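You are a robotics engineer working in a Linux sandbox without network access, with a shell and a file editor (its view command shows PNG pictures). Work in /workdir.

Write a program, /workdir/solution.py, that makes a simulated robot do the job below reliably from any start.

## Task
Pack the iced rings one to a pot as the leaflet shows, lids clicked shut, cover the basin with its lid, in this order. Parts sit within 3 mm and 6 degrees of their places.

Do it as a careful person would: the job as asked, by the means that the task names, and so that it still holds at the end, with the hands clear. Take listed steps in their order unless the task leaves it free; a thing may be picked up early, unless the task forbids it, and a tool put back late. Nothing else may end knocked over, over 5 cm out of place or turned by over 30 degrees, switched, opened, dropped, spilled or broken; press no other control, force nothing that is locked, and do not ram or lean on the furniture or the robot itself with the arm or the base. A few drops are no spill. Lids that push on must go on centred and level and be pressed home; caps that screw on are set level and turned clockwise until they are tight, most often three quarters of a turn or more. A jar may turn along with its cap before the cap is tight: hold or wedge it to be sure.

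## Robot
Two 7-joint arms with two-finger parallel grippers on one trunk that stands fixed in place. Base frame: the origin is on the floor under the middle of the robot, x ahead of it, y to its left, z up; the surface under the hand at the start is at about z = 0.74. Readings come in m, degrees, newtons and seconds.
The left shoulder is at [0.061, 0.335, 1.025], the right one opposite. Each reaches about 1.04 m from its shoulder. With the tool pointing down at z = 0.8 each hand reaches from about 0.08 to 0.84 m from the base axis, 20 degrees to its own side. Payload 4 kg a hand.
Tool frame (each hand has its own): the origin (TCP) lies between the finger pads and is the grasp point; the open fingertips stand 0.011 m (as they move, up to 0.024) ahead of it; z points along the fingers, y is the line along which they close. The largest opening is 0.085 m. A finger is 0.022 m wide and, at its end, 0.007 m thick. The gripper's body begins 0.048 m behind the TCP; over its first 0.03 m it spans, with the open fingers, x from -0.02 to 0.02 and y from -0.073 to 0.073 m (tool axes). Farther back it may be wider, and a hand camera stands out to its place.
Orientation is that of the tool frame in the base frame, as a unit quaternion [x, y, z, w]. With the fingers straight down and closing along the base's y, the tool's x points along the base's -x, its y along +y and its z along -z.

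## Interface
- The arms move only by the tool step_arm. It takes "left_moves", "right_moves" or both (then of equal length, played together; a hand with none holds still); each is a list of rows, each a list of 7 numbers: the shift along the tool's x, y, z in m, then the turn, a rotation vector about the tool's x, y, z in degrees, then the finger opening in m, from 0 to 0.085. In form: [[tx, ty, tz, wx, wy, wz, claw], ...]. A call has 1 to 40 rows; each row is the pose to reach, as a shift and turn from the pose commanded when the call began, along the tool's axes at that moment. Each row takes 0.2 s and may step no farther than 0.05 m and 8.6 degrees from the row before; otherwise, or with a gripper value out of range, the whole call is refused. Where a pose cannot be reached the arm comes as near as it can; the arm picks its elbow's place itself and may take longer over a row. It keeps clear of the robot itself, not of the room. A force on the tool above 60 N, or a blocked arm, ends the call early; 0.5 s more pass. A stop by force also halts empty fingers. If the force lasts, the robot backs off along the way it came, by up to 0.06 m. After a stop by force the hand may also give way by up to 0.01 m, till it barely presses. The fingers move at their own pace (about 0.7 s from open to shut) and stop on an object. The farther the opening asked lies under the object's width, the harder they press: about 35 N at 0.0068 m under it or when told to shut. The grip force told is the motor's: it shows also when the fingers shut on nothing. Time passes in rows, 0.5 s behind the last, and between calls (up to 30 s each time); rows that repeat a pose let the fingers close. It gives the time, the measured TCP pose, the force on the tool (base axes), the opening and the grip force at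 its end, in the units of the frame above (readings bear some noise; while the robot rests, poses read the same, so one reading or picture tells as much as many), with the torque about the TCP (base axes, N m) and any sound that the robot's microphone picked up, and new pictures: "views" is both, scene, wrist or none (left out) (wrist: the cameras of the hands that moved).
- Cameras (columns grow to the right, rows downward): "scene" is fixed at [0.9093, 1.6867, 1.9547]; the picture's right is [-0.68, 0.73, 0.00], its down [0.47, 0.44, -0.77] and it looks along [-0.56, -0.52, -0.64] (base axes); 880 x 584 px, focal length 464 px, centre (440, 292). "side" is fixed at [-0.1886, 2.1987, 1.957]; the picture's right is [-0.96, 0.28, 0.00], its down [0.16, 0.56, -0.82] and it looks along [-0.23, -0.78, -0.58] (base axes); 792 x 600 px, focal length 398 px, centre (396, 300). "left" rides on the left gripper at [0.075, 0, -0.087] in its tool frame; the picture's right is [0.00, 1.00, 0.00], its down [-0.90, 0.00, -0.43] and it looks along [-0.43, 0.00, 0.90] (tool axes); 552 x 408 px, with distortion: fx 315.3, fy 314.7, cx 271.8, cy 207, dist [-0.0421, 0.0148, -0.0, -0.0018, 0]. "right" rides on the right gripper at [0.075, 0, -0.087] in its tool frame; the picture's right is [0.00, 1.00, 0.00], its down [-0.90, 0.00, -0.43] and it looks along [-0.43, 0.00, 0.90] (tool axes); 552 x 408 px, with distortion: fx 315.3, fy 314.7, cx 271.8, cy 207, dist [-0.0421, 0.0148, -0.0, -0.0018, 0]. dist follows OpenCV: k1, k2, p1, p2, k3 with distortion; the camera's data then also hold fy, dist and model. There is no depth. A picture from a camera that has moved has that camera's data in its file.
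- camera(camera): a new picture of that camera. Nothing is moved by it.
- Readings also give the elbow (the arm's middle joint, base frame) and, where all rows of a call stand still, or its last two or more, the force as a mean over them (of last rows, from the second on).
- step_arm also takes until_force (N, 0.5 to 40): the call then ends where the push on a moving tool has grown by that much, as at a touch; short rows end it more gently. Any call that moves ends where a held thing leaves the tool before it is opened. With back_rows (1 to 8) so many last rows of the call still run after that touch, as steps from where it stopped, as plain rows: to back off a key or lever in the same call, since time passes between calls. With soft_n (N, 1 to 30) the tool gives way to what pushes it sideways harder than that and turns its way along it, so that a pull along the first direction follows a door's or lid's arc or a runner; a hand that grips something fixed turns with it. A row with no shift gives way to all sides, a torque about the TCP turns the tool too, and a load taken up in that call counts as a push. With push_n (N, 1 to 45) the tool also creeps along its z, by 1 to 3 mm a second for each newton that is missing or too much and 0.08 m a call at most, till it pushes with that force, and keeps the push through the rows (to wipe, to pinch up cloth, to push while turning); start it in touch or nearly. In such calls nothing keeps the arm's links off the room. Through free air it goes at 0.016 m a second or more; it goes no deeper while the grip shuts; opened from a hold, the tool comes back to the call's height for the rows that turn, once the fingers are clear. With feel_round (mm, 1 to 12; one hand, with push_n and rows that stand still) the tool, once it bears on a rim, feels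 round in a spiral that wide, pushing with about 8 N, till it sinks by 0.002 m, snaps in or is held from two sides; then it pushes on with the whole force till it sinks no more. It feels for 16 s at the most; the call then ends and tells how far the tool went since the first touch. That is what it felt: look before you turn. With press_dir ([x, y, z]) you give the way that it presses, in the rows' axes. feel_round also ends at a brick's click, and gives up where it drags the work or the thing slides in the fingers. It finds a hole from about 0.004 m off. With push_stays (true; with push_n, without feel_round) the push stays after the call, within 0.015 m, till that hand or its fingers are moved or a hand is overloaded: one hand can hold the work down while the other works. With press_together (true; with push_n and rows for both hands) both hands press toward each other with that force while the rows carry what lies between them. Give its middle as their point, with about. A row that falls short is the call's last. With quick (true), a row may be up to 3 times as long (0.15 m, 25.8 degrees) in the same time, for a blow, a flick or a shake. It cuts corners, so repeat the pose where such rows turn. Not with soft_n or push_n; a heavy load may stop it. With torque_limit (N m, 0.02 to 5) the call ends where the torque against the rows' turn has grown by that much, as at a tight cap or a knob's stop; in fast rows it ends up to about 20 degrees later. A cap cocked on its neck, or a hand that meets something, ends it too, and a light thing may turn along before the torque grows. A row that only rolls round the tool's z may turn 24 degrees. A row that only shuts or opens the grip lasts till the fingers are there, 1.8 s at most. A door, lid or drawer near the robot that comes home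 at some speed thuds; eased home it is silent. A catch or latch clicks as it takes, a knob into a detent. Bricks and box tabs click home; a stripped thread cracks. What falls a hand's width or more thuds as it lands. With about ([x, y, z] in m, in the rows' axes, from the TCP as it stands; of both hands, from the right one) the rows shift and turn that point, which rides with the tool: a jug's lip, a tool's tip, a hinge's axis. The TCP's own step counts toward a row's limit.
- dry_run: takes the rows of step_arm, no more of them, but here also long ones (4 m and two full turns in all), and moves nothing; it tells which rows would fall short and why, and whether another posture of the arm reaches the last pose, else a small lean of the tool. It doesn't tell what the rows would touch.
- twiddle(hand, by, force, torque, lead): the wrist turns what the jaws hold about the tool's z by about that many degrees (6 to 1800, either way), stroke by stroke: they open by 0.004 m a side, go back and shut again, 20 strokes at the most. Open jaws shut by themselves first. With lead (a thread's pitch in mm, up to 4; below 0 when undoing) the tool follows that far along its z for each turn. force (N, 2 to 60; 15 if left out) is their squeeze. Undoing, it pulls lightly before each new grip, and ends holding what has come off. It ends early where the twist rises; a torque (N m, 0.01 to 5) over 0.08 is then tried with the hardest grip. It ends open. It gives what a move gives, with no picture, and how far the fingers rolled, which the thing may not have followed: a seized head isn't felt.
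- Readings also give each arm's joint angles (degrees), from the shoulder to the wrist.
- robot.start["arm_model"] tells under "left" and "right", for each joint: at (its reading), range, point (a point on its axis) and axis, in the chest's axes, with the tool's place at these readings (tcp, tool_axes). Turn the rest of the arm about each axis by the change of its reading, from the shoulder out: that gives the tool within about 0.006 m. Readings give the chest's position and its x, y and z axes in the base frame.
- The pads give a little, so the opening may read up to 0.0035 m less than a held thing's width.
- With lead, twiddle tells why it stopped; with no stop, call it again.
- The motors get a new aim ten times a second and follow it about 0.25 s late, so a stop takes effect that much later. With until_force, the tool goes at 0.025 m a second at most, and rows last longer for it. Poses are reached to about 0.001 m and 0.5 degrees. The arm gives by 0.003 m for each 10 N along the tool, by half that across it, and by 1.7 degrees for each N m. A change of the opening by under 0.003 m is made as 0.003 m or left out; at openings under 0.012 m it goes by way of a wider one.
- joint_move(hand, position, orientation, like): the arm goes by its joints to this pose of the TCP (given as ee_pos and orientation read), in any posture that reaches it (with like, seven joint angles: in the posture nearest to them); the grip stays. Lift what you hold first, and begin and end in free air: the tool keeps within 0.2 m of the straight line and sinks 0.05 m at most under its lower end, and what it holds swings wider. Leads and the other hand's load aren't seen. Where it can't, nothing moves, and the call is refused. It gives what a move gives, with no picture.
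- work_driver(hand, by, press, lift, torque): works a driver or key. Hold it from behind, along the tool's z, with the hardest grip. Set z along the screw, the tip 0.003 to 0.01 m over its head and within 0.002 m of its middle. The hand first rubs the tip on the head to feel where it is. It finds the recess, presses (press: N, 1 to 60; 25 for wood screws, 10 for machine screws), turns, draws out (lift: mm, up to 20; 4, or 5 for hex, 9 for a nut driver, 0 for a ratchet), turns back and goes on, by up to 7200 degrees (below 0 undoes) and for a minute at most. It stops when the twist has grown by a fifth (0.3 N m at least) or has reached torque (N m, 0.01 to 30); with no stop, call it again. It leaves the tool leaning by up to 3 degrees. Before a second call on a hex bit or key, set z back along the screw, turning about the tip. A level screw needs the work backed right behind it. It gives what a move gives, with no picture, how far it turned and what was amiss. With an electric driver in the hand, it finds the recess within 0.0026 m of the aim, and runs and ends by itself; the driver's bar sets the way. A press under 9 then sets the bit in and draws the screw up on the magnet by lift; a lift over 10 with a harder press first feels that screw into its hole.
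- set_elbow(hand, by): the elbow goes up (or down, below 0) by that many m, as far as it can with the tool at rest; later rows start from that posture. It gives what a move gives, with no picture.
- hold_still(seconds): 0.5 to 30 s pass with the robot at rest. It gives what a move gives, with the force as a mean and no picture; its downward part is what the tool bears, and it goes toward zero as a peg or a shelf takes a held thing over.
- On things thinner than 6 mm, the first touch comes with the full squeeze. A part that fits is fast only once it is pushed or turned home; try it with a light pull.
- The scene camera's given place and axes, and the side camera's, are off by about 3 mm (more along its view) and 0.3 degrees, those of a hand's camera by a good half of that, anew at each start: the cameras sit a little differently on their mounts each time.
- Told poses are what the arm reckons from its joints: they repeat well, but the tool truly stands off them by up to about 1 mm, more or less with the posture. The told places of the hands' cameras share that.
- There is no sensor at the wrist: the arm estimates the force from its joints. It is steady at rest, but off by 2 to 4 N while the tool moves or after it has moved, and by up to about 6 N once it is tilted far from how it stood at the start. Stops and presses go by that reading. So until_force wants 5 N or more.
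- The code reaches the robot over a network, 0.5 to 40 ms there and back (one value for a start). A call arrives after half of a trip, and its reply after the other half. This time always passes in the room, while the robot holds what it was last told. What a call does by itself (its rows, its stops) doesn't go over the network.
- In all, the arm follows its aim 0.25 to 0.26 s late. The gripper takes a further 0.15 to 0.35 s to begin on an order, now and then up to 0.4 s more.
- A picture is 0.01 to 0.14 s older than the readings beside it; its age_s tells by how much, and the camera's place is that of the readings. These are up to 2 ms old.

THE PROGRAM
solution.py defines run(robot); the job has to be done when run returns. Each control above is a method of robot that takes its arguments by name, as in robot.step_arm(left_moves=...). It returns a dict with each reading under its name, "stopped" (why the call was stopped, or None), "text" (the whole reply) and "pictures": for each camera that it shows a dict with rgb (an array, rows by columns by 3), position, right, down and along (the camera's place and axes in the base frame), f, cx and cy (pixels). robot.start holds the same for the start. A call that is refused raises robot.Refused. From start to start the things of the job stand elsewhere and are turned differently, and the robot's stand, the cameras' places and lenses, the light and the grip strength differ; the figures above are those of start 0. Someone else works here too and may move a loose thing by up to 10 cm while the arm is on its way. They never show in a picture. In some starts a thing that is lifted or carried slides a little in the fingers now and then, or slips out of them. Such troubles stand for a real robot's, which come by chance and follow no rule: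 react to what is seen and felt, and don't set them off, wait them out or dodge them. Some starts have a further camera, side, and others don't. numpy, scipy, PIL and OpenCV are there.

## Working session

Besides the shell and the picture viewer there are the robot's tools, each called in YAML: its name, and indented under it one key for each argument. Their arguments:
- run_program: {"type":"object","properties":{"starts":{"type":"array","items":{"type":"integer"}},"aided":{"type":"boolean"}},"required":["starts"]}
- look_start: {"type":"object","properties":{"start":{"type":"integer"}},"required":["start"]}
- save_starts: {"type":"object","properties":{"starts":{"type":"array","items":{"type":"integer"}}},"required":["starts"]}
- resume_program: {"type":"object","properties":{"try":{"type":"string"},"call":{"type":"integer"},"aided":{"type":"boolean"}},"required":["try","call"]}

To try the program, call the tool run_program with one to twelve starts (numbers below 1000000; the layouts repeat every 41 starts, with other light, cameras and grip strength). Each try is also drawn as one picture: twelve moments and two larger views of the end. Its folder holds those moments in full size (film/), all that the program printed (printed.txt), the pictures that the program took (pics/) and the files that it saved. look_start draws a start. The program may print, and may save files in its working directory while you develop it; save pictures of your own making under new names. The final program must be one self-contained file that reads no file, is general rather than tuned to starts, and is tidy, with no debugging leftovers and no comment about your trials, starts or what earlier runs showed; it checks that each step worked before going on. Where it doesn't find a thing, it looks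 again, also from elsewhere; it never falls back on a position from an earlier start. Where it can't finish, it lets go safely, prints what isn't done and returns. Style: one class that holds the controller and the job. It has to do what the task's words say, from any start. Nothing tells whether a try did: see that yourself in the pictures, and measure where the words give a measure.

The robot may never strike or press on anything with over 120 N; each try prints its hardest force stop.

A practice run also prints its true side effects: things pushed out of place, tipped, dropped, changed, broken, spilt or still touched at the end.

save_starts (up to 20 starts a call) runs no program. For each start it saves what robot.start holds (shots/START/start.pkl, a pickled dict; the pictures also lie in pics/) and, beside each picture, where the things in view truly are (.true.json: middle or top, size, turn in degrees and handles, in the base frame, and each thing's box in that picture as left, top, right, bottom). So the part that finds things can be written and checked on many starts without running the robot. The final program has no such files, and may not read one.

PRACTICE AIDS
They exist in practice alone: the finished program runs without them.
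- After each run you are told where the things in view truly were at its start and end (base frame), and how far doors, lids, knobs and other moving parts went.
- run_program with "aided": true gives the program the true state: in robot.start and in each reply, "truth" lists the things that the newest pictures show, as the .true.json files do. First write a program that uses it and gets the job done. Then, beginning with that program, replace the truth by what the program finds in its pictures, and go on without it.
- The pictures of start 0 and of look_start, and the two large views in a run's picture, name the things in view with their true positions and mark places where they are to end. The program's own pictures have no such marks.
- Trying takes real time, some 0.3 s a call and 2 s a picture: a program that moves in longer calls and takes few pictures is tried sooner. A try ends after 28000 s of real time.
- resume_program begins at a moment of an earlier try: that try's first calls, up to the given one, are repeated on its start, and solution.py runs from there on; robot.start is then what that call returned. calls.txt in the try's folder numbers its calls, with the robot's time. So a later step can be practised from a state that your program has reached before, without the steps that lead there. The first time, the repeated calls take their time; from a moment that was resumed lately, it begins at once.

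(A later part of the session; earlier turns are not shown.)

```bash
cd /workdir && cat src/p3_vision.py src/p4_find.py
```

```text
    # ------------------------------------------------------------------ pictures

    def make_view(self, hand, picture):
        """The picture with its camera's pose and a mask of the pixels that the fingers leave free."""
        axes = np.array([picture["right"], picture["down"], picture["along"]], float).T
        told = nudged(np.eye(4), picture["position"], Rotation.from_matrix(axes).as_rotvec())
        view = SimpleNamespace(
            hand=hand, told=told, camera=told @ self.mount[hand], tool=self.tool(hand),
            image=cv2.GaussianBlur(picture["rgb"].astype(np.float32), (0, 0), 0.7),
            free=np.zeros(picture["rgb"].shape[:2], np.uint8),
            focal=np.array([picture["f"], picture.get("fy", picture["f"])]),
            centre=np.array([picture["cx"], picture["cy"]]), lens=picture.get("dist", np.zeros(5)))
        view.free[3:-28, 3:-3] = 1
        return self.hiding(view, [apply(view.tool, part) for part in gripper(self.state[hand + "_width"])])

    @staticmethod
    def unmasked(view):
        return SimpleNamespace(**{**vars(view), "free": np.ones_like(view.free)})

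    def hiding(self, view, bodies, margin=5):
        """The view without the pixels of these convex bodies."""
        free = view.free.copy()
        for points in bodies:
            hull = cv2.convexHull(self.project(view, points).clip(-3000, 3000).astype(np.int32))
            cv2.fillConvexPoly(free, hull, 0)
            cv2.polylines(free, [hull], True, 0, 2 * margin)
        return SimpleNamespace(**{**vars(view), "free": free})

    @staticmethod
    def body(kind, place):
        solid = kind.solids[0]
        outline = loop(*solid.half, solid.radius, solid.top, UP, foot=(0, -solid.top - kind.height), spacing=0.004)
        return apply(place, np.vstack(outline[:, :2]))

    @staticmethod
    def project(view, points, camera=None):
        camera = view.camera if camera is None else camera
        local = (points - camera[:3, 3]) @ camera[:3, :3]
        depth = np.maximum(local[..., 2], 1e-3)
        x, y = (local[..., 0] / depth).clip(-3, 3), (local[..., 1] / depth).clip(-3, 3)
        k1, k2, p1, p2 = view.lens[:4]
        r = x * x + y * y
        gain = 1 + k1 * r + k2 * r * r
        bent = [x * gain + 2 * p1 * x * y + p2 * (r + 2 * x * x), y * gain + p1 * (r + 2 * y * y) + 2 * p2 * x * y]
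        return np.stack(bent, -1) * view.focal + view.centre

    @staticmethod
    def sample(image, pixels):
        pixels = pixels.astype(np.float32)
        return cv2.remap(image, pixels[..., 0], pixels[..., 1], cv2.INTER_LINEAR)

    def edges(self, view, model, place, reach):
        """Seeks each of the model's edge points across its edge, within reach pixels."""
        points = apply(place, model.points)
        pixels = self.project(view, points)
        along = self.project(view, points + 1e-4 * model.tangents @ place[:3, :3].T) - pixels
        along /= norm(along, axis=1, keepdims=True) + 1e-12
        out = np.c_[-along[:, 1], along[:, 0]]
        feet = self.project(view, apply(place, model.feet))
        lower = (((feet - pixels) * out).sum(1) > 0)[:, None]
        pixels = np.where(lower, feet, pixels)
        steps = np.arange(-reach - 1.5, reach + 1.51, 0.5)
        track = pixels[:, None] + steps[None, :, None] * out[:, None]
        profile = np.mean([self.sample(view.image, track + k * along[:, None]) for k in (-2, -1, 0, 1, 2)], 0)
        profile = np.einsum("nsc,nc->ns", profile, model.colours)
        fall = (profile[:, :-4] - profile[:, 4:]) / 2
        rows, best = np.arange(len(points)), fall[:, 1:-1].argmax(1) + 1
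        before, peak, after = fall[rows, best - 1], fall[rows, best], fall[rows, best + 1]
        offset = steps[best + 2] + 0.25 * np.clip((before - after) / np.minimum(before - 2 * peak + after, -1e-6), -1, 1)
        shown = self.sample(view.free, pixels[None])[0] > 0
        found = shown & (peak > model.contrast) & (peak >= np.maximum(before, after))
        found &= self.sample(view.free, (pixels + offset[:, None] * out)[None])[0] > 0
        return SimpleNamespace(points=np.where(lower, model.feet, model.points), out=out, offset=offset,
                               pixels=pixels + offset[:, None] * out, shown=shown, found=found)

    def misfit(self, view, edges, place, camera=None):
        error = ((self.project(view, apply(place, edges.points), camera) - edges.pixels) * edges.out).sum(1)
        return error[edges.found]

    def fit(self, view, model, place, free="xyw", reach=8):
        """Refines a pose along the free axes (x, y, z and turns u, v, w about them).

        Tells the share of the model's edge that shows, and the share of that which the picture bears out.
        """
        scale = np.array([axis in free for axis in "xyzuvw"]) * [1e-3, 1e-3, 1e-3, 1e-2, 1e-2, 1e-2]
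        basis = np.diag(scale)[scale > 0]
        rough = model.rough * view.focal[0] / norm((place - view.camera)[:3, 3])

        def changed(values):
            return nudged(place, *np.split(values @ basis, 2))

        for width in [w for w in (24, 14, 8, 5) if w <= reach] + [3, 2]:
            edges = self.edges(view, model, place, width + rough)
            if edges.found.sum() >= 8:
                place = changed(least_squares(
                    lambda values: np.r_[self.misfit(view, edges, changed(values)), 0.1 * values],
                    np.zeros(len(basis)), loss="cauchy", f_scale=0.25 * width * model.slack + rough, max_nfev=20).x)
        edges = self.edges(view, model, place, 3 + rough)
        borne_out = edges.found & (np.abs(edges.offset) < model.slack + rough)
        support = min([borne_out[part & edges.shown].mean() for part in model.parts
                       if edges.shown[part].sum() >= min(12, part.sum())], default=0.0)
        return SimpleNamespace(place=place, shown=edges.shown.mean(), support=support, good=support >= model.needs,
                               overall=borne_out.mean())

    def search(self, view, model, near, radius, yaws=(0,), count=1, blur=1.0):
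        """The level poses within the radius at which the picture's edges match the model best."""
        cell, size = 0.0015, norm(model.points[:, :2], axis=1).max()
        half, margin = int((radius + size) / cell) + 2, int(size / cell) + 2
        xs = np.arange(-half, half + 1) * cell
        grid = np.stack([*np.meshgrid(xs, xs, indexing="ij"), np.zeros((len(xs),) * 2)], -1)
        pixels = self.project(view, grid + near[:3, 3] + np.median(model.points[:, 2]) * UP)
        plan = cv2.GaussianBlur(self.sample(view.image, pixels), (0, 0), blur)
        free = cv2.erode(self.sample(view.free, pixels), np.ones((5, 5), np.uint8))
        fields = []
        for colour in np.unique(model.colours, axis=0):
            slope = np.stack(np.gradient(plan @ colour.astype(np.float32)), -1)
            slope *= (free / np.sqrt((slope ** 2).sum(-1) + (model.contrast / blur) ** 2))[..., None]
            fields.append(((model.colours == colour).all(1), slope.astype(np.float32)))
        scores = []
        for yaw in yaws:
            turn, score = pose(yaw=yaw)[:2, :2], 0
            for chosen, slope in fields:
                kernel = np.zeros((2 * margin + 1, 2 * margin + 1, 2), np.float32)
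                cells = np.rint(model.points[chosen, :2] @ turn.T / cell).astype(int) + margin
                np.add.at(kernel, tuple(cells.T), -model.normals[chosen, :2] @ turn.T / len(model.points))
                score = score + cv2.matchTemplate(slope, kernel, cv2.TM_CCORR)
            scores.append(score)
        score, best_yaw = np.max(scores, 0), np.argmax(scores, 0)
        grid = grid[margin:-margin, margin:-margin]
        score[norm(grid, axis=-1) > radius] = -1
        places = []
        while len(places) < count and score.max() > 0.1:
            peak = np.unravel_index(score.argmax(), score.shape)
            places.append(pose(near[:3, 3] + grid[peak], yaws[best_yaw[peak]]))
            score[norm(grid - grid[peak], axis=-1) < min(size, 0.03)] = -1
        return places

    # ------------------------------------------------------------------ finding things

    def add(self, kind, place, **traits):
        self.things.append(SimpleNamespace(**{"kind": kind, "place": place, "well": None, "icing": None, **traits}))
        return self.things[-1]

    def forget(self, things):
        self.things = [thing for thing in self.things if not any(thing is gone for gone in things)]

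    def loose(self, kind):
        return [thing for thing in self.things if thing.kind is kind and thing.well is None]

    def packed(self, kind, well):
        return next((thing for thing in self.things if thing.kind is kind and thing.well == well), None)

    def standing(self, kind, place):
        """The level pose that a thing of this kind has when it stands there."""
        floor = TABLE
        for base in (self.tray, self.basin, self.board):
            if base and base.kind is not kind:
                local, solid = apply(inv(base.place), place[:3, 3]), base.kind.solids[0]
                if (np.abs(local[:2]) < solid.half).all():
                    floor = base.place[2, 3] + base.kind.floor
        return pose([*place[:2, 3], floor + kind.height], yaw_of(place))

    def model_of(self, kind):
        if kind is not BOARD:
            return kind.model
        hollows = [edges for well, edges in zip(WELLS, WELL_EDGES) if not self.packed(POT, well)]
        hollows += [] if self.packed(SIGN, SLOT) else [SLOT_EDGES]
        return shape(*BOARD_EDGES, hints=hollows, contrast=2.5, needs=0.5, slack=2)

    def spot(self, view, kind, near, radius):
        """The pose of a large thing within the radius, if the view shows it."""
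        model = self.model_of(kind)
        for guess in self.search(view, model, near, radius, kind.yaws, count=3, blur=1.5):
            seen = self.fit(view, model, guess, "xyzw")
            error = seen.place[2, 3] - near[2, 3]
            if seen.good and seen.shown > 0.6 and abs(error) < 0.012:
                return nudged(seen.place, -error * UP)
        return None

    def find(self, kind, hand, near, radius=0.3):
        """Looks for a large thing from above, and again from other places till it shows."""
        for eye, x, y in ((hand, 0, 0), (hand, 0, 0.14), (hand, -0.12, 0), (OTHER[hand], 0, 0), (hand, 0.1, -0.06)):
            view = self.overlook(eye, np.array([near[0] + x, near[1] + y, TABLE]), 0.5)
            place = self.spot(view, kind, pose([*near[:2], TABLE + kind.height]), radius)
            if place is not None:
                return place
        raise RuntimeError(f"the {kind.name} is not to be seen")

    def shift(self, thing, place):
        """Notes a thing's new pose, and takes what is packed on the board along."""
        motion = place @ inv(thing.place)
        for one in self.things:
            if one is thing or (thing is self.board and one.well is not None):
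                one.place = motion @ one.place

    def unobstructed(self, view, target=None):
        """The view without the load and the things packed on the board, but for the target."""
        bodies = [self.body(thing.kind, thing.place) for thing in self.things
                  if thing.well is not None and thing is not target and thing.kind is not RING]
        if self.load:
            bodies.append(self.body(self.load.thing.kind, view.tool @ self.load.held))
        return self.hiding(view, bodies, margin=3)

    def still_there(self, view, thing):
        """Whether the view shows a large thing about where it was; notes its pose if so."""
        seen = self.fit(self.unobstructed(view), self.model_of(thing.kind), thing.place)
        if seen.good and apart(seen.place, thing.place) < 0.005:
            self.shift(thing, seen.place)
            return True
        return False

    def find_again(self, thing, hand):
        self.shift(thing, self.find(thing.kind, hand, thing.place[:3, 3], radius=0.15))

    def see_fingers(self, view):
        """The hand's pose as its own camera sees it, from the inner edges of the fingertips."""
        opening = self.state[view.hand + "_width"]
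        tips = [sides(loop(0.009, opening / 2, 0, -fingertip(opening), WOOD, spacing=0.001))[side] for side in (1, 3)]
        seen = self.fit(self.unmasked(view), shape(*tips, contrast=4, needs=0.6, slack=1.5), view.tool, "xyz", reach=14)
        if not seen.good:
            raise RuntimeError("the fingers are not to be seen")
        return seen.place

    def calibrate(self, hand):
        """Finds how the hand's camera sits on its mount, from three views of the board and one of the fingers."""
        model, outward = self.model_of(BOARD), 1 if hand == "left" else -1
        views, sightings = [], []
        for turn, pitch, distance in ((0, 28, 0.33), (-20, 45, 0.24), (38, 45, 0.26)):
            middle = self.board.place[:3, 3]
            view = self.overlook(hand, middle, distance, self.bearing(hand, middle) + outward * turn, pitch)
            place = self.spot(view, BOARD, self.board.place, 0.13)
            if place is None:
                self.find_again(self.board, hand)
                raise RuntimeError("the board is not where it was")
            self.shift(self.board, place)
            views.append(view)
            sightings.append(inv(view.camera) @ self.fit(view, model, place, "xyzuvw", reach=14).place)
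        close = self.travel(hand, pose(middle, self.bearing(hand, middle), 33), opening=0.045, look=True)
        fingers = inv(close.camera) @ self.see_fingers(close)

        def unknowns(values):
            return (nudged(np.eye(4), values[:3] * 1e-3, values[3:6] * 1e-3),
                    nudged(place, [*values[6:8] * 1e-3, 0], values[8] * 1e-3 * UP))

        def errors(values):
            mount, board = unknowns(values)
            changes = [change(board, view.told @ mount @ seen) for view, seen in zip(views, sightings)]
            return np.r_[values[:6] / [1.7, 1.7, 3, 5, 5, 5], (np.array(changes) / [[0.0007], [0.001]]).ravel(),
                         (inv(close.tool) @ close.told @ mount @ fingers)[1:3, 3] / [0.0003, 0.0015]]

        result = least_squares(errors, np.zeros(9))
        if np.abs(result.fun).max() > 6:
            raise RuntimeError("the views of the board disagree")
        self.mount[hand], board = unknowns(result.x)
        self.shift(self.board, board)

    def colour(self, view, place):
        """The colour of a ring or a knob, from the pixels that are not overexposed."""
        points = np.vstack([circle(radius, 0.004, UP, spacing=0.002) for radius in np.arange(0.007, 0.0165, 0.001)])
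        pixels = self.sample(view.image, self.project(view, apply(place, points[:, 0]))[None])[0]
        peak = pixels.max(1)
        red, green, blue = np.log(pixels[peak <= max(245, np.percentile(peak, 15))] + 1).T
        magenta = np.median(red + blue - 2 * green)
        warmth = np.median(red - blue)
        if abs(warmth) > 0.7:
            return "plain" if warmth > 0 else "blue"
        return "pink" if magenta > 0.12 else "green" if magenta < -0.1 else "white"

    def notice(self, view, kind, near, radius):
        """Brings the list of loose pots, lids or rings up to date with what the view shows within the radius."""
        known = [thing for thing in self.loose(kind) if apart(thing.place, near) < radius]
        guesses = [thing.place for thing in known]
        guesses += self.search(view, kind.model, self.standing(kind, near), radius, count=10)
        size, found = kind.solids[0].radius, []
        for index, guess in enumerate(guesses):
            others = [thing for thing in self.things if thing.well is not None or thing.kind is POT is not kind]
            if any(apart(guess, thing.place) < 1.5 * size for thing in found + others):
                continue
            seen = self.fit(view, kind.model, self.standing(kind, guess), "xy")
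            if seen.good and seen.shown > 0.6:
                thing = next((one for one in self.loose(kind) if apart(one.place, seen.place) < size), None)
                found.append(thing or self.add(kind, seen.place))
                found[-1].place = seen.place
                if kind is RING and seen.shown > 0.95:
                    found[-1].icing = self.colour(view, seen.place)
            elif index < len(known) and seen.shown > 0.9 and seen.support < 0.6 * kind.model.needs:
                self.forget([known[index]])
        return found

    def gather(self, kind, icing=None):
        """The loose things of a kind; looks where they are kept, and then round about, if none is known."""
        home, hand = (self.basin, "left") if kind is RING else (self.tray, "right")
        if self.lost is not None:
            lost, self.lost = self.standing(kind, self.lost), None
            self.forget(self.loose(kind))
            self.notice(self.overlook(self.busy, lost[:3, 3], 0.27, self.bearing(self.busy, lost[:3, 3])), kind, lost, 0.12)
        for x, y in (0, 0), (0.1, 0), (-0.1, 0), (0, 0.12), (0, -0.12), (None, None):
            things = [thing for thing in self.loose(kind) if thing.icing == icing]
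            if things:
                return things
            if x is None:
                break
            if x == y == 0 and self.setbacks:
                self.find_again(home, hand)
            near = self.standing(kind, nudged(home.place @ pose((kind.kept, 0, 0)), (x, y, 0)))
            self.notice(self.overlook(hand, near[:3, 3], 0.27), kind, near, 0.17)
        raise RuntimeError(f"no {icing or 'loose'} {kind.name} is to be seen")
```

```bash
cd /workdir && cat src/p5_job.py
```

```text
    # ------------------------------------------------------------------ taking and setting down

    def take(self, plan, free):
        """From above the thing: looks at it closely, grips it and checks the grip."""
        hand, thing, kind = plan.hand, plan.thing, plan.thing.kind
        turn = inv(thing.place) @ nudged(plan.place, thing.place[:3, 3] - plan.place[:3, 3])
        hover = nudged(thing.place @ turn @ plan.grip, (kind.solids[-1].top + kind.depth + 0.012) * UP)
        view = self.lower(hand, hover, look=True)
        seen = self.fit(view, kind.model, thing.place, free)
        if self.short_of(hand, hover) > 0.003 or not seen.good or apart(seen.place, thing.place) > 0.006:
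            raise RuntimeError(f"the {kind.name} is not where it was")
        place = seen.place @ turn
        self.lower(hand, place @ plan.grip)
        if self.short_of(hand, place @ plan.grip) > 0.002:
            raise RuntimeError(f"something is in the way at the {kind.name}")
        self.move(hand, opening=kind.squeeze)
        if self.state[hand + "_finger_force"] < 2 or abs(self.state[hand + "_width"] - kind.width) > 0.004:
            raise RuntimeError(f"the {kind.name} is not properly in the fingers")
        held = inv(self.tool(hand)) @ place
        held[1, 3] = 0
        self.forget([thing])
        self.load = SimpleNamespace(thing=thing, hand=hand, held=held, source=self.tool(hand))

    def fetch(self, kind, goal, hand, icing=None):
        """Picks up a pot, a lid or a ring of that icing, in a grip that suits the goal."""
        for _ in range(4):
            plan = self.plan(self.gather(kind, icing), goal, hand)
            before = [thing.place for thing in self.loose(kind)]
            view = self.travel(plan.hand, plan.place @ plan.grip, opening=kind.gap, look=True)
            found = self.notice(view, kind, plan.place, 0.1)
            if not any(thing is plan.thing for thing in found):
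                raise RuntimeError(f"the {kind.name} is not where it was")
            if all(min(apart(thing.place, old) for old in before) < 0.004 for thing in found):
                break
        self.take(plan, "xy")

    def holding_at(self, goal):
        """The hand's pose that has the load at the goal."""
        load = self.load
        _, place = self.best_turn(load.hand, load.thing, goal, inv(load.held))
        if place is None:
            raise RuntimeError(f"the place of the {load.thing.kind.name} is out of reach")
        return place @ inv(load.held)

    def well_pose(self, well, height):
        """The pose at that height over a well's floor, in the middle of the well or of its pot."""
        pot = self.packed(POT, well)
        place = self.board.place @ pose((*well, height - WELL_DEPTH))
        return nudged(place, [*(pot.place - place)[:2, 3], 0]) if pot else place

    def see_pot(self, view, well):
        pot = self.packed(POT, well)
        seen = self.fit(self.unobstructed(view, pot), POT.model, pot.place, "xy", reach=5)
        if seen.good and apart(seen.place, pot.place) < 0.004:
            pot.place = seen.place

    def line_up(self, well, height, lift, model):
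        """Brings the load to hover over a well; returns the hand's pose that has it at that height in the well."""
        load, hand = self.load, self.load.hand
        for _ in range(4):
            tool = self.holding_at(self.well_pose(well, height))
            view = self.travel(hand, nudged(tool, pose(yaw=yaw_of(tool))[:3, 0] * -0.07), look=True)
            if not self.still_there(view, self.board):
                self.find_again(self.board, hand)
                continue
            if self.packed(POT, well):
                self.see_pot(view, well)
            goal = self.well_pose(well, height)
            hover = nudged(tool, goal[:3, 3] - (tool @ load.held)[:3, 3] + lift * UP)
            self.travel(hand, hover)
            view = self.lower(hand, hover, look=True)
            seen = self.fit(view, model, view.tool @ load.held, "xy", reach=14)
            if seen.good:
                load.held = inv(view.tool) @ seen.place
            if self.short_of(hand, hover) < 0.003 and self.still_there(view, self.board):
                return nudged(tool, goal[:3, 3] - (tool @ load.held)[:3, 3])
        raise RuntimeError(f"the {load.thing.kind.name} cannot be lined up with its place")

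    def release(self):
        """Opens the fingers, takes them up and returns the view from there."""
        load, self.load = self.load, None
        self.move(load.hand, self.tool(load.hand), opening=load.thing.kind.gap)
        return self.rise(load.hand, 0.045, look=True)

    def put_back(self):
        if self.load:
            hand, source = self.load.hand, self.load.source
            self.travel(hand, source)
            self.lower(hand, source)
            self.release()

    def recover(self):
        """Frees the hand and takes it up; only the sign, which cannot stand by itself, stays in the fingers."""
        self.forget(self.loose(POT) + self.loose(LID) + self.loose(RING))
        if self.busy and not self.load:
            self.move(self.busy, self.tool(self.busy), opening=min(OPEN, self.state[self.busy + "_width"] + 0.01))
        if self.load and self.load.thing.kind is not SIGN:
            self.put_back()
        if self.busy:
            self.travel(self.busy, self.aim[self.busy])

    # ------------------------------------------------------------------ the job

    def get_ready(self):
        self.things = []
        self.board = self.tray = self.basin = self.cover = None
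        self.board = self.add(BOARD, self.find(BOARD, "right", (0.64, -0.12), radius=0.35))

    def survey(self):
        self.things = [self.board]
        board = self.board.place
        self.basin = self.add(BASIN, self.find(BASIN, "left", apply(board, (-0.1, 0.33, 0))))
        self.cover = self.add(COVER, self.find(COVER, "left", apply(board, (-0.16, 0.05, 0))))
        self.tray = self.add(TRAY, self.find(TRAY, "right", apply(board, (-0.1, -0.26, 0))))
        self.add(SIGN, self.sign_home())
        self.rightmost = min(self.rightmost, self.tray.place[1, 3] - 0.2)

    def inspect(self, well):
        """After a setback: a view from above the well, to tell how far its step has got."""
        hand, middle = "right", self.well_pose(well, POT.height)[:3, 3]
        view = self.overlook(hand, middle, 0.2, self.bearing(hand, middle), 33)
        if not self.still_there(view, self.board):
            self.find_again(self.board, hand)
            raise RuntimeError("the board is not where it was")
        return view

    def seated(self, view, kind, well):
        """The pose of the pot, ring or lid in its place at the well, if the view shows it there."""
        model, height, play = {"pot": (EMPTY_POT, POT.height, 0.003), "lid": (LID_ON_POT, LID_TOP, 0.002),
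                               "ring": (RING_IN_POT, POT_FLOOR + RING.height, 0.006)}[kind.name]
        if kind is not POT:
            self.see_pot(view, well)
        goal = self.well_pose(well, height)
        seen = self.fit(view, model, goal, "xy")
        if seen.good and seen.shown > 0.5 and apart(seen.place, goal) < play:
            return seen.place if kind is not RING or self.colour(view, seen.place) != "plain" else None
        return goal if kind is LID and self.clicks else None

    def bring(self, kind, well, carry):
        """Has a thing carried to the well unless it is there already; returns its pose as seen there."""
        place = self.seated(self.inspect(well), kind, well) if self.setbacks else None
        if place is None:
            carry()
            place = self.seated(self.release(), kind, well)
        if place is None:
            self.lost = self.well_pose(well, 0)
            raise RuntimeError(f"the {kind.name} does not sit in its place")
        return place

    def set_pot(self, well):
        def carry():
            self.fetch(POT, self.well_pose(well, POT.height), "right")
            for _ in range(3):
                tool = self.line_up(well, POT.height, WELL_DEPTH + 0.008, EMPTY_POT)
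                self.lower(self.busy, nudged(tool, -0.001 * UP), stride=0.003)
                if self.short_of(self.busy, tool) < 0.006:
                    return
            raise RuntimeError("the pot does not go into its well")

        self.add(POT, self.bring(POT, well, carry), well=well)

    def drag(self, hand, ring, goal):
        """Draws a ring along to the goal, with the shut fingertips in its hole; returns the view afterwards."""
        start = self.aim[hand]
        tool = self.touching(start, ring[:3, 3] + 0.006 * UP)
        self.move(hand, nudged(tool, 0.015 * UP), opening=0, stride=0.02, settle=5)
        self.lower(hand, tool, force=6, stride=0.002)
        self.move(hand, nudged(self.aim[hand], [*(goal - ring)[:2, 3], 0]), stride=0.001)
        self.rise(hand, 0.015)
        return self.move(hand, start, opening=RING.gap, stride=0.02, settle=5, look=True)

    def set_ring(self, well, icing):
        def carry():
            over_rim = POT.height + RING.depth + 0.002
            self.fetch(RING, self.well_pose(well, over_rim), "left", icing)
            tool = self.line_up(well, over_rim, 0.008, RING_IN_POT)
            self.lower(self.busy, tool, stride=0.003)

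        place = self.bring(RING, well, carry)
        for _ in range(4):
            if apart(place, self.well_pose(well, 0)) < 0.0016:
                break
            place = self.seated(self.drag(self.busy, place, self.well_pose(well, 0)), RING, well)
            if place is None:
                raise RuntimeError("the ring has left its place")
        if apart(place, self.well_pose(well, 0)) > 0.003:
            raise RuntimeError("the ring stays off the middle")
        self.add(RING, place, well=well, icing=icing)

    def press(self, hand, lid, force):
        """Presses a lid's middle with the shut fingertips; returns the view afterwards.

        The arm yields outwards under the load, so it aims a little inwards to push straight down.
        """
        start = self.aim[hand]
        tool = self.touching(start, lid[:3, 3])
        down = apply(pose(yaw=self.bearing(hand, lid[:3, 3]), pitch=-14), -UP)
        self.move(hand, nudged(tool, 0.02 * UP), opening=0, stride=0.02, settle=5)
        self.lower(hand, nudged(tool, 0.002 * UP))
        self.move(hand, settle=14, push_n=force, press_dir=(down @ (tool @ FLIP)[:3, :3]).tolist())
        self.move(hand, nudged(self.aim[hand], -0.05 * down), stride=0.02)
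        return self.move(hand, start, opening=LID.gap, stride=0.02, settle=5, look=True)

    def set_lid(self, well):
        def carry():
            self.fetch(LID, self.well_pose(well, LID_TOP), "right")
            tool = self.line_up(well, LID_TOP, 0.012, LID_ON_POT)
            self.lower(self.busy, nudged(tool, -0.0015 * UP), stride=0.003)

        self.clicks = self.clicks if self.setbacks else 0
        place = self.bring(LID, well, carry)
        for force in (16, 24, 32):
            place = self.seated(self.press(self.busy, place, force), LID, well)
            if place is None:
                raise RuntimeError("the lid has left its place")
            if self.clicks:
                self.add(LID, place, well=well)
                return
        raise RuntimeError("the lid does not click shut")

    def sign_home(self):
        return self.standing(SIGN, self.tray.place @ pose((SIGN.kept, 0, 0)))

    def sign_goal(self):
        return self.board.place @ pose((*SLOT, SIGN.height - WELL_DEPTH))

    def sign_stands(self, view):
        seen = self.fit(view, SIGN_FACE, self.sign_goal(), "xyvw")
        return seen.good and seen.shown > 0.6 and apart(seen.place @ pose((0, 0, -0.05)), self.sign_goal()) < 0.002

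    def take_sign(self):
        if self.setbacks:
            self.find_again(self.tray, "right")
        stand = self.sign_home()
        view = self.overlook("right", stand[:3, 3], 0.2 + 0.03 * self.setbacks, yaw_of(stand), 45)
        place = self.spot(view, SIGN, stand, 0.03 + 0.03 * self.setbacks)
        if place is None:
            raise RuntimeError("the sign is not to be seen")
        seen = self.fit(view, SIGN_FACE, place, "xyvw")
        self.forget(self.loose(SIGN))
        plan = self.plan([self.add(SIGN, seen.place if seen.good else place)], self.sign_goal(), "right")
        self.travel(plan.hand, plan.place @ plan.grip, opening=SIGN.gap)
        self.take(plan, "xyw")
        self.rise(plan.hand, 0.025)

    def see_sign(self, view):
        """Notes how the sign sits in the fingers."""
        slides = sorted(itertools.product((-0.004, 0, 0.004), [0], np.arange(-0.018, 0.007, 0.003)), key=norm)
        fits = [self.fit(self.unmasked(view), SIGN_FACE, nudged(view.tool @ self.load.held, slide), "xyzvw", reach=5)
                for slide in slides]
        seen = max(fits, key=lambda seen: round(seen.overall, 1))
        if seen.good:
            self.load.held = inv(view.tool) @ seen.place

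    def aim_sign(self):
        """Holds the sign just beyond its slot, where both show; returns the hand's pose that has it in the slot."""
        load = self.load
        beyond = self.sign_goal() @ pose((0.005, 0, WELL_DEPTH + 0.004))
        view = self.lower(load.hand, beyond @ inv(load.held), look=True)
        self.see_sign(view)
        slot = self.fit(self.unobstructed(view), SLOT_ALONE, self.board.place, reach=5)
        if slot.good and slot.shown > 0.5:
            self.shift(self.board, slot.place)
        return self.sign_goal() @ inv(load.held)

    def insert_sign(self):
        hand = self.load.hand
        view = self.travel(hand, nudged(self.holding_at(self.sign_goal()), (-0.06, 0, 0)), look=True)
        self.see_sign(view)
        if not self.still_there(view, self.board):
            self.find_again(self.board, hand)
        self.travel(hand, self.holding_at(self.sign_goal()))
        for offset in (0, 0, -0.0006, 0.0006, -0.0012, 0.0012):
            tool = nudged(self.aim_sign(), (offset, 0, 0))
            self.lower(hand, nudged(tool, -0.002 * UP), stride=0.002, force=6)
            if self.short_of(hand, tool) < 0.004:
                return
            self.rise(hand, 0.008)
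        raise RuntimeError("the sign does not go into its slot")

    def set_sign(self):
        if self.load or not (self.setbacks and self.sign_stands(self.inspect(SLOT))):
            if not self.load:
                self.take_sign()
            self.insert_sign()
            if not self.sign_stands(self.release()):
                raise RuntimeError("the sign does not stand in its slot")
        self.add(SIGN, self.sign_goal(), well=SLOT)

    def peer_past(self, view, thing):
        """A view from where, at about the same height, most of a thing's edge shows past the load."""
        view, points = self.unobstructed(view), apply(thing.place, thing.kind.model.points)
        shifts = itertools.product(np.arange(-0.18, 0.01, 0.02), np.arange(-0.16, 0.17, 0.02), [0.02])
        tools = [self.within_reach(view.hand, nudged(view.tool, shift)) for shift in shifts]
        shown = [self.sample(view.free, self.project(view, points - (tool - view.tool)[:3, 3])[None]).sum()
                 for tool in tools]
        return self.travel(view.hand, tools[np.argmax(shown)], look=True)

    def see_knob(self):
        """The basin lid's pose if it lies on the basin, and whether it sits in its seat there."""
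        goal = nudged(self.basin.place, COVER_SEAT * UP)
        view = self.overlook("left", goal[:3, 3], 0.38, pitch=24)
        seat = self.fit(view, BASIN.model, self.basin.place, reach=5)
        for guess in [goal] + self.search(view, KNOB, goal, 0.1, count=3):
            knob = self.fit(view, KNOB, nudged(goal, (guess - goal)[:3, 3]), "xy")
            if knob.good and self.colour(view, nudged(knob.place, 0.037 * UP)) == "blue":
                return knob.place, seat.good and apart(knob.place, seat.place) < 0.003
        return None, False

    def uncover(self, place):
        """Takes a basin lid that lies askew back to the table."""
        plan = self.plan([self.add(COVER_ASKEW, place)], self.cover.place, "left")
        self.forget([plan.thing])
        self.travel(plan.hand, plan.place @ plan.grip, opening=COVER.gap)
        self.take(plan, "xy")
        self.load.source = self.holding_at(self.cover.place)
        self.put_back()

    def set_cover(self):
        askew = self.see_knob()[0] if self.setbacks else None
        if askew is not None:
            self.uncover(askew)
        self.find_again(self.basin, "left")
        self.find_again(self.cover, "left")
        plan = self.plan([self.cover], self.basin.place, "left")
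        hand = plan.hand
        view = self.travel(hand, nudged(plan.place @ plan.grip, 0.12 * UP), opening=COVER.gap, look=True)
        if not self.still_there(view, self.cover):
            raise RuntimeError("the basin lid is not where it was")
        self.take(plan, "xyw")
        view = self.peer_past(self.travel(hand, self.holding_at(self.basin.place), look=True), self.basin)
        if not self.still_there(view, self.basin):
            raise RuntimeError("the basin is not where it was")
        tool = self.holding_at(nudged(self.basin.place, COVER_SEAT * UP))
        self.travel(hand, tool)
        self.lower(hand, nudged(tool, 0.008 * UP))
        self.lower(hand, nudged(tool, -0.004 * UP), stride=0.002)
        if abs(self.short_of(hand, tool)) > 0.002:
            raise RuntimeError("the basin lid does not sink into its seat")
        self.release()
        if not self.see_knob()[1]:
            raise RuntimeError("the basin lid does not sit in its seat")

    def persist(self, name, step):
        """Carries a step out, and after a setback tries it again."""
        for self.setbacks in range(7):
            try:
                if self.setbacks:
                    self.recover()
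                if not self.load:
                    self.park()
                step()
                return True
            except (RuntimeError, self.robot.Refused) as setback:
                print(f"{name}: {setback}")
        return False

    def work(self):
        steps = [("find the board", self.get_ready)]
        steps += [(f"check the {hand} camera", partial(self.calibrate, hand)) for hand in ("right", "left")]
        steps += [("find the tray and the basin", self.survey)]
        steps += [(f"set pot {n}", partial(self.set_pot, well)) for n, well in enumerate(WELLS, 1)]
        steps += [(f"fill pot {n}", partial(self.set_ring, *ring)) for n, ring in enumerate(zip(WELLS, ICING), 1)]
        steps += [(f"shut pot {n}", partial(self.set_lid, well)) for n, well in enumerate(WELLS, 1)]
        steps += [("set the sign up", self.set_sign), ("cover the basin", self.set_cover)]
        while steps and self.persist(*steps[0]):
            steps.pop(0)
        self.persist("clear the hands", lambda: (self.put_back(), self.park()))
        print("Not done: " + ", ".join(name for name, _ in steps) + "." if steps else "The job is done.")


def run(robot):
    Packer(robot).work()
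```

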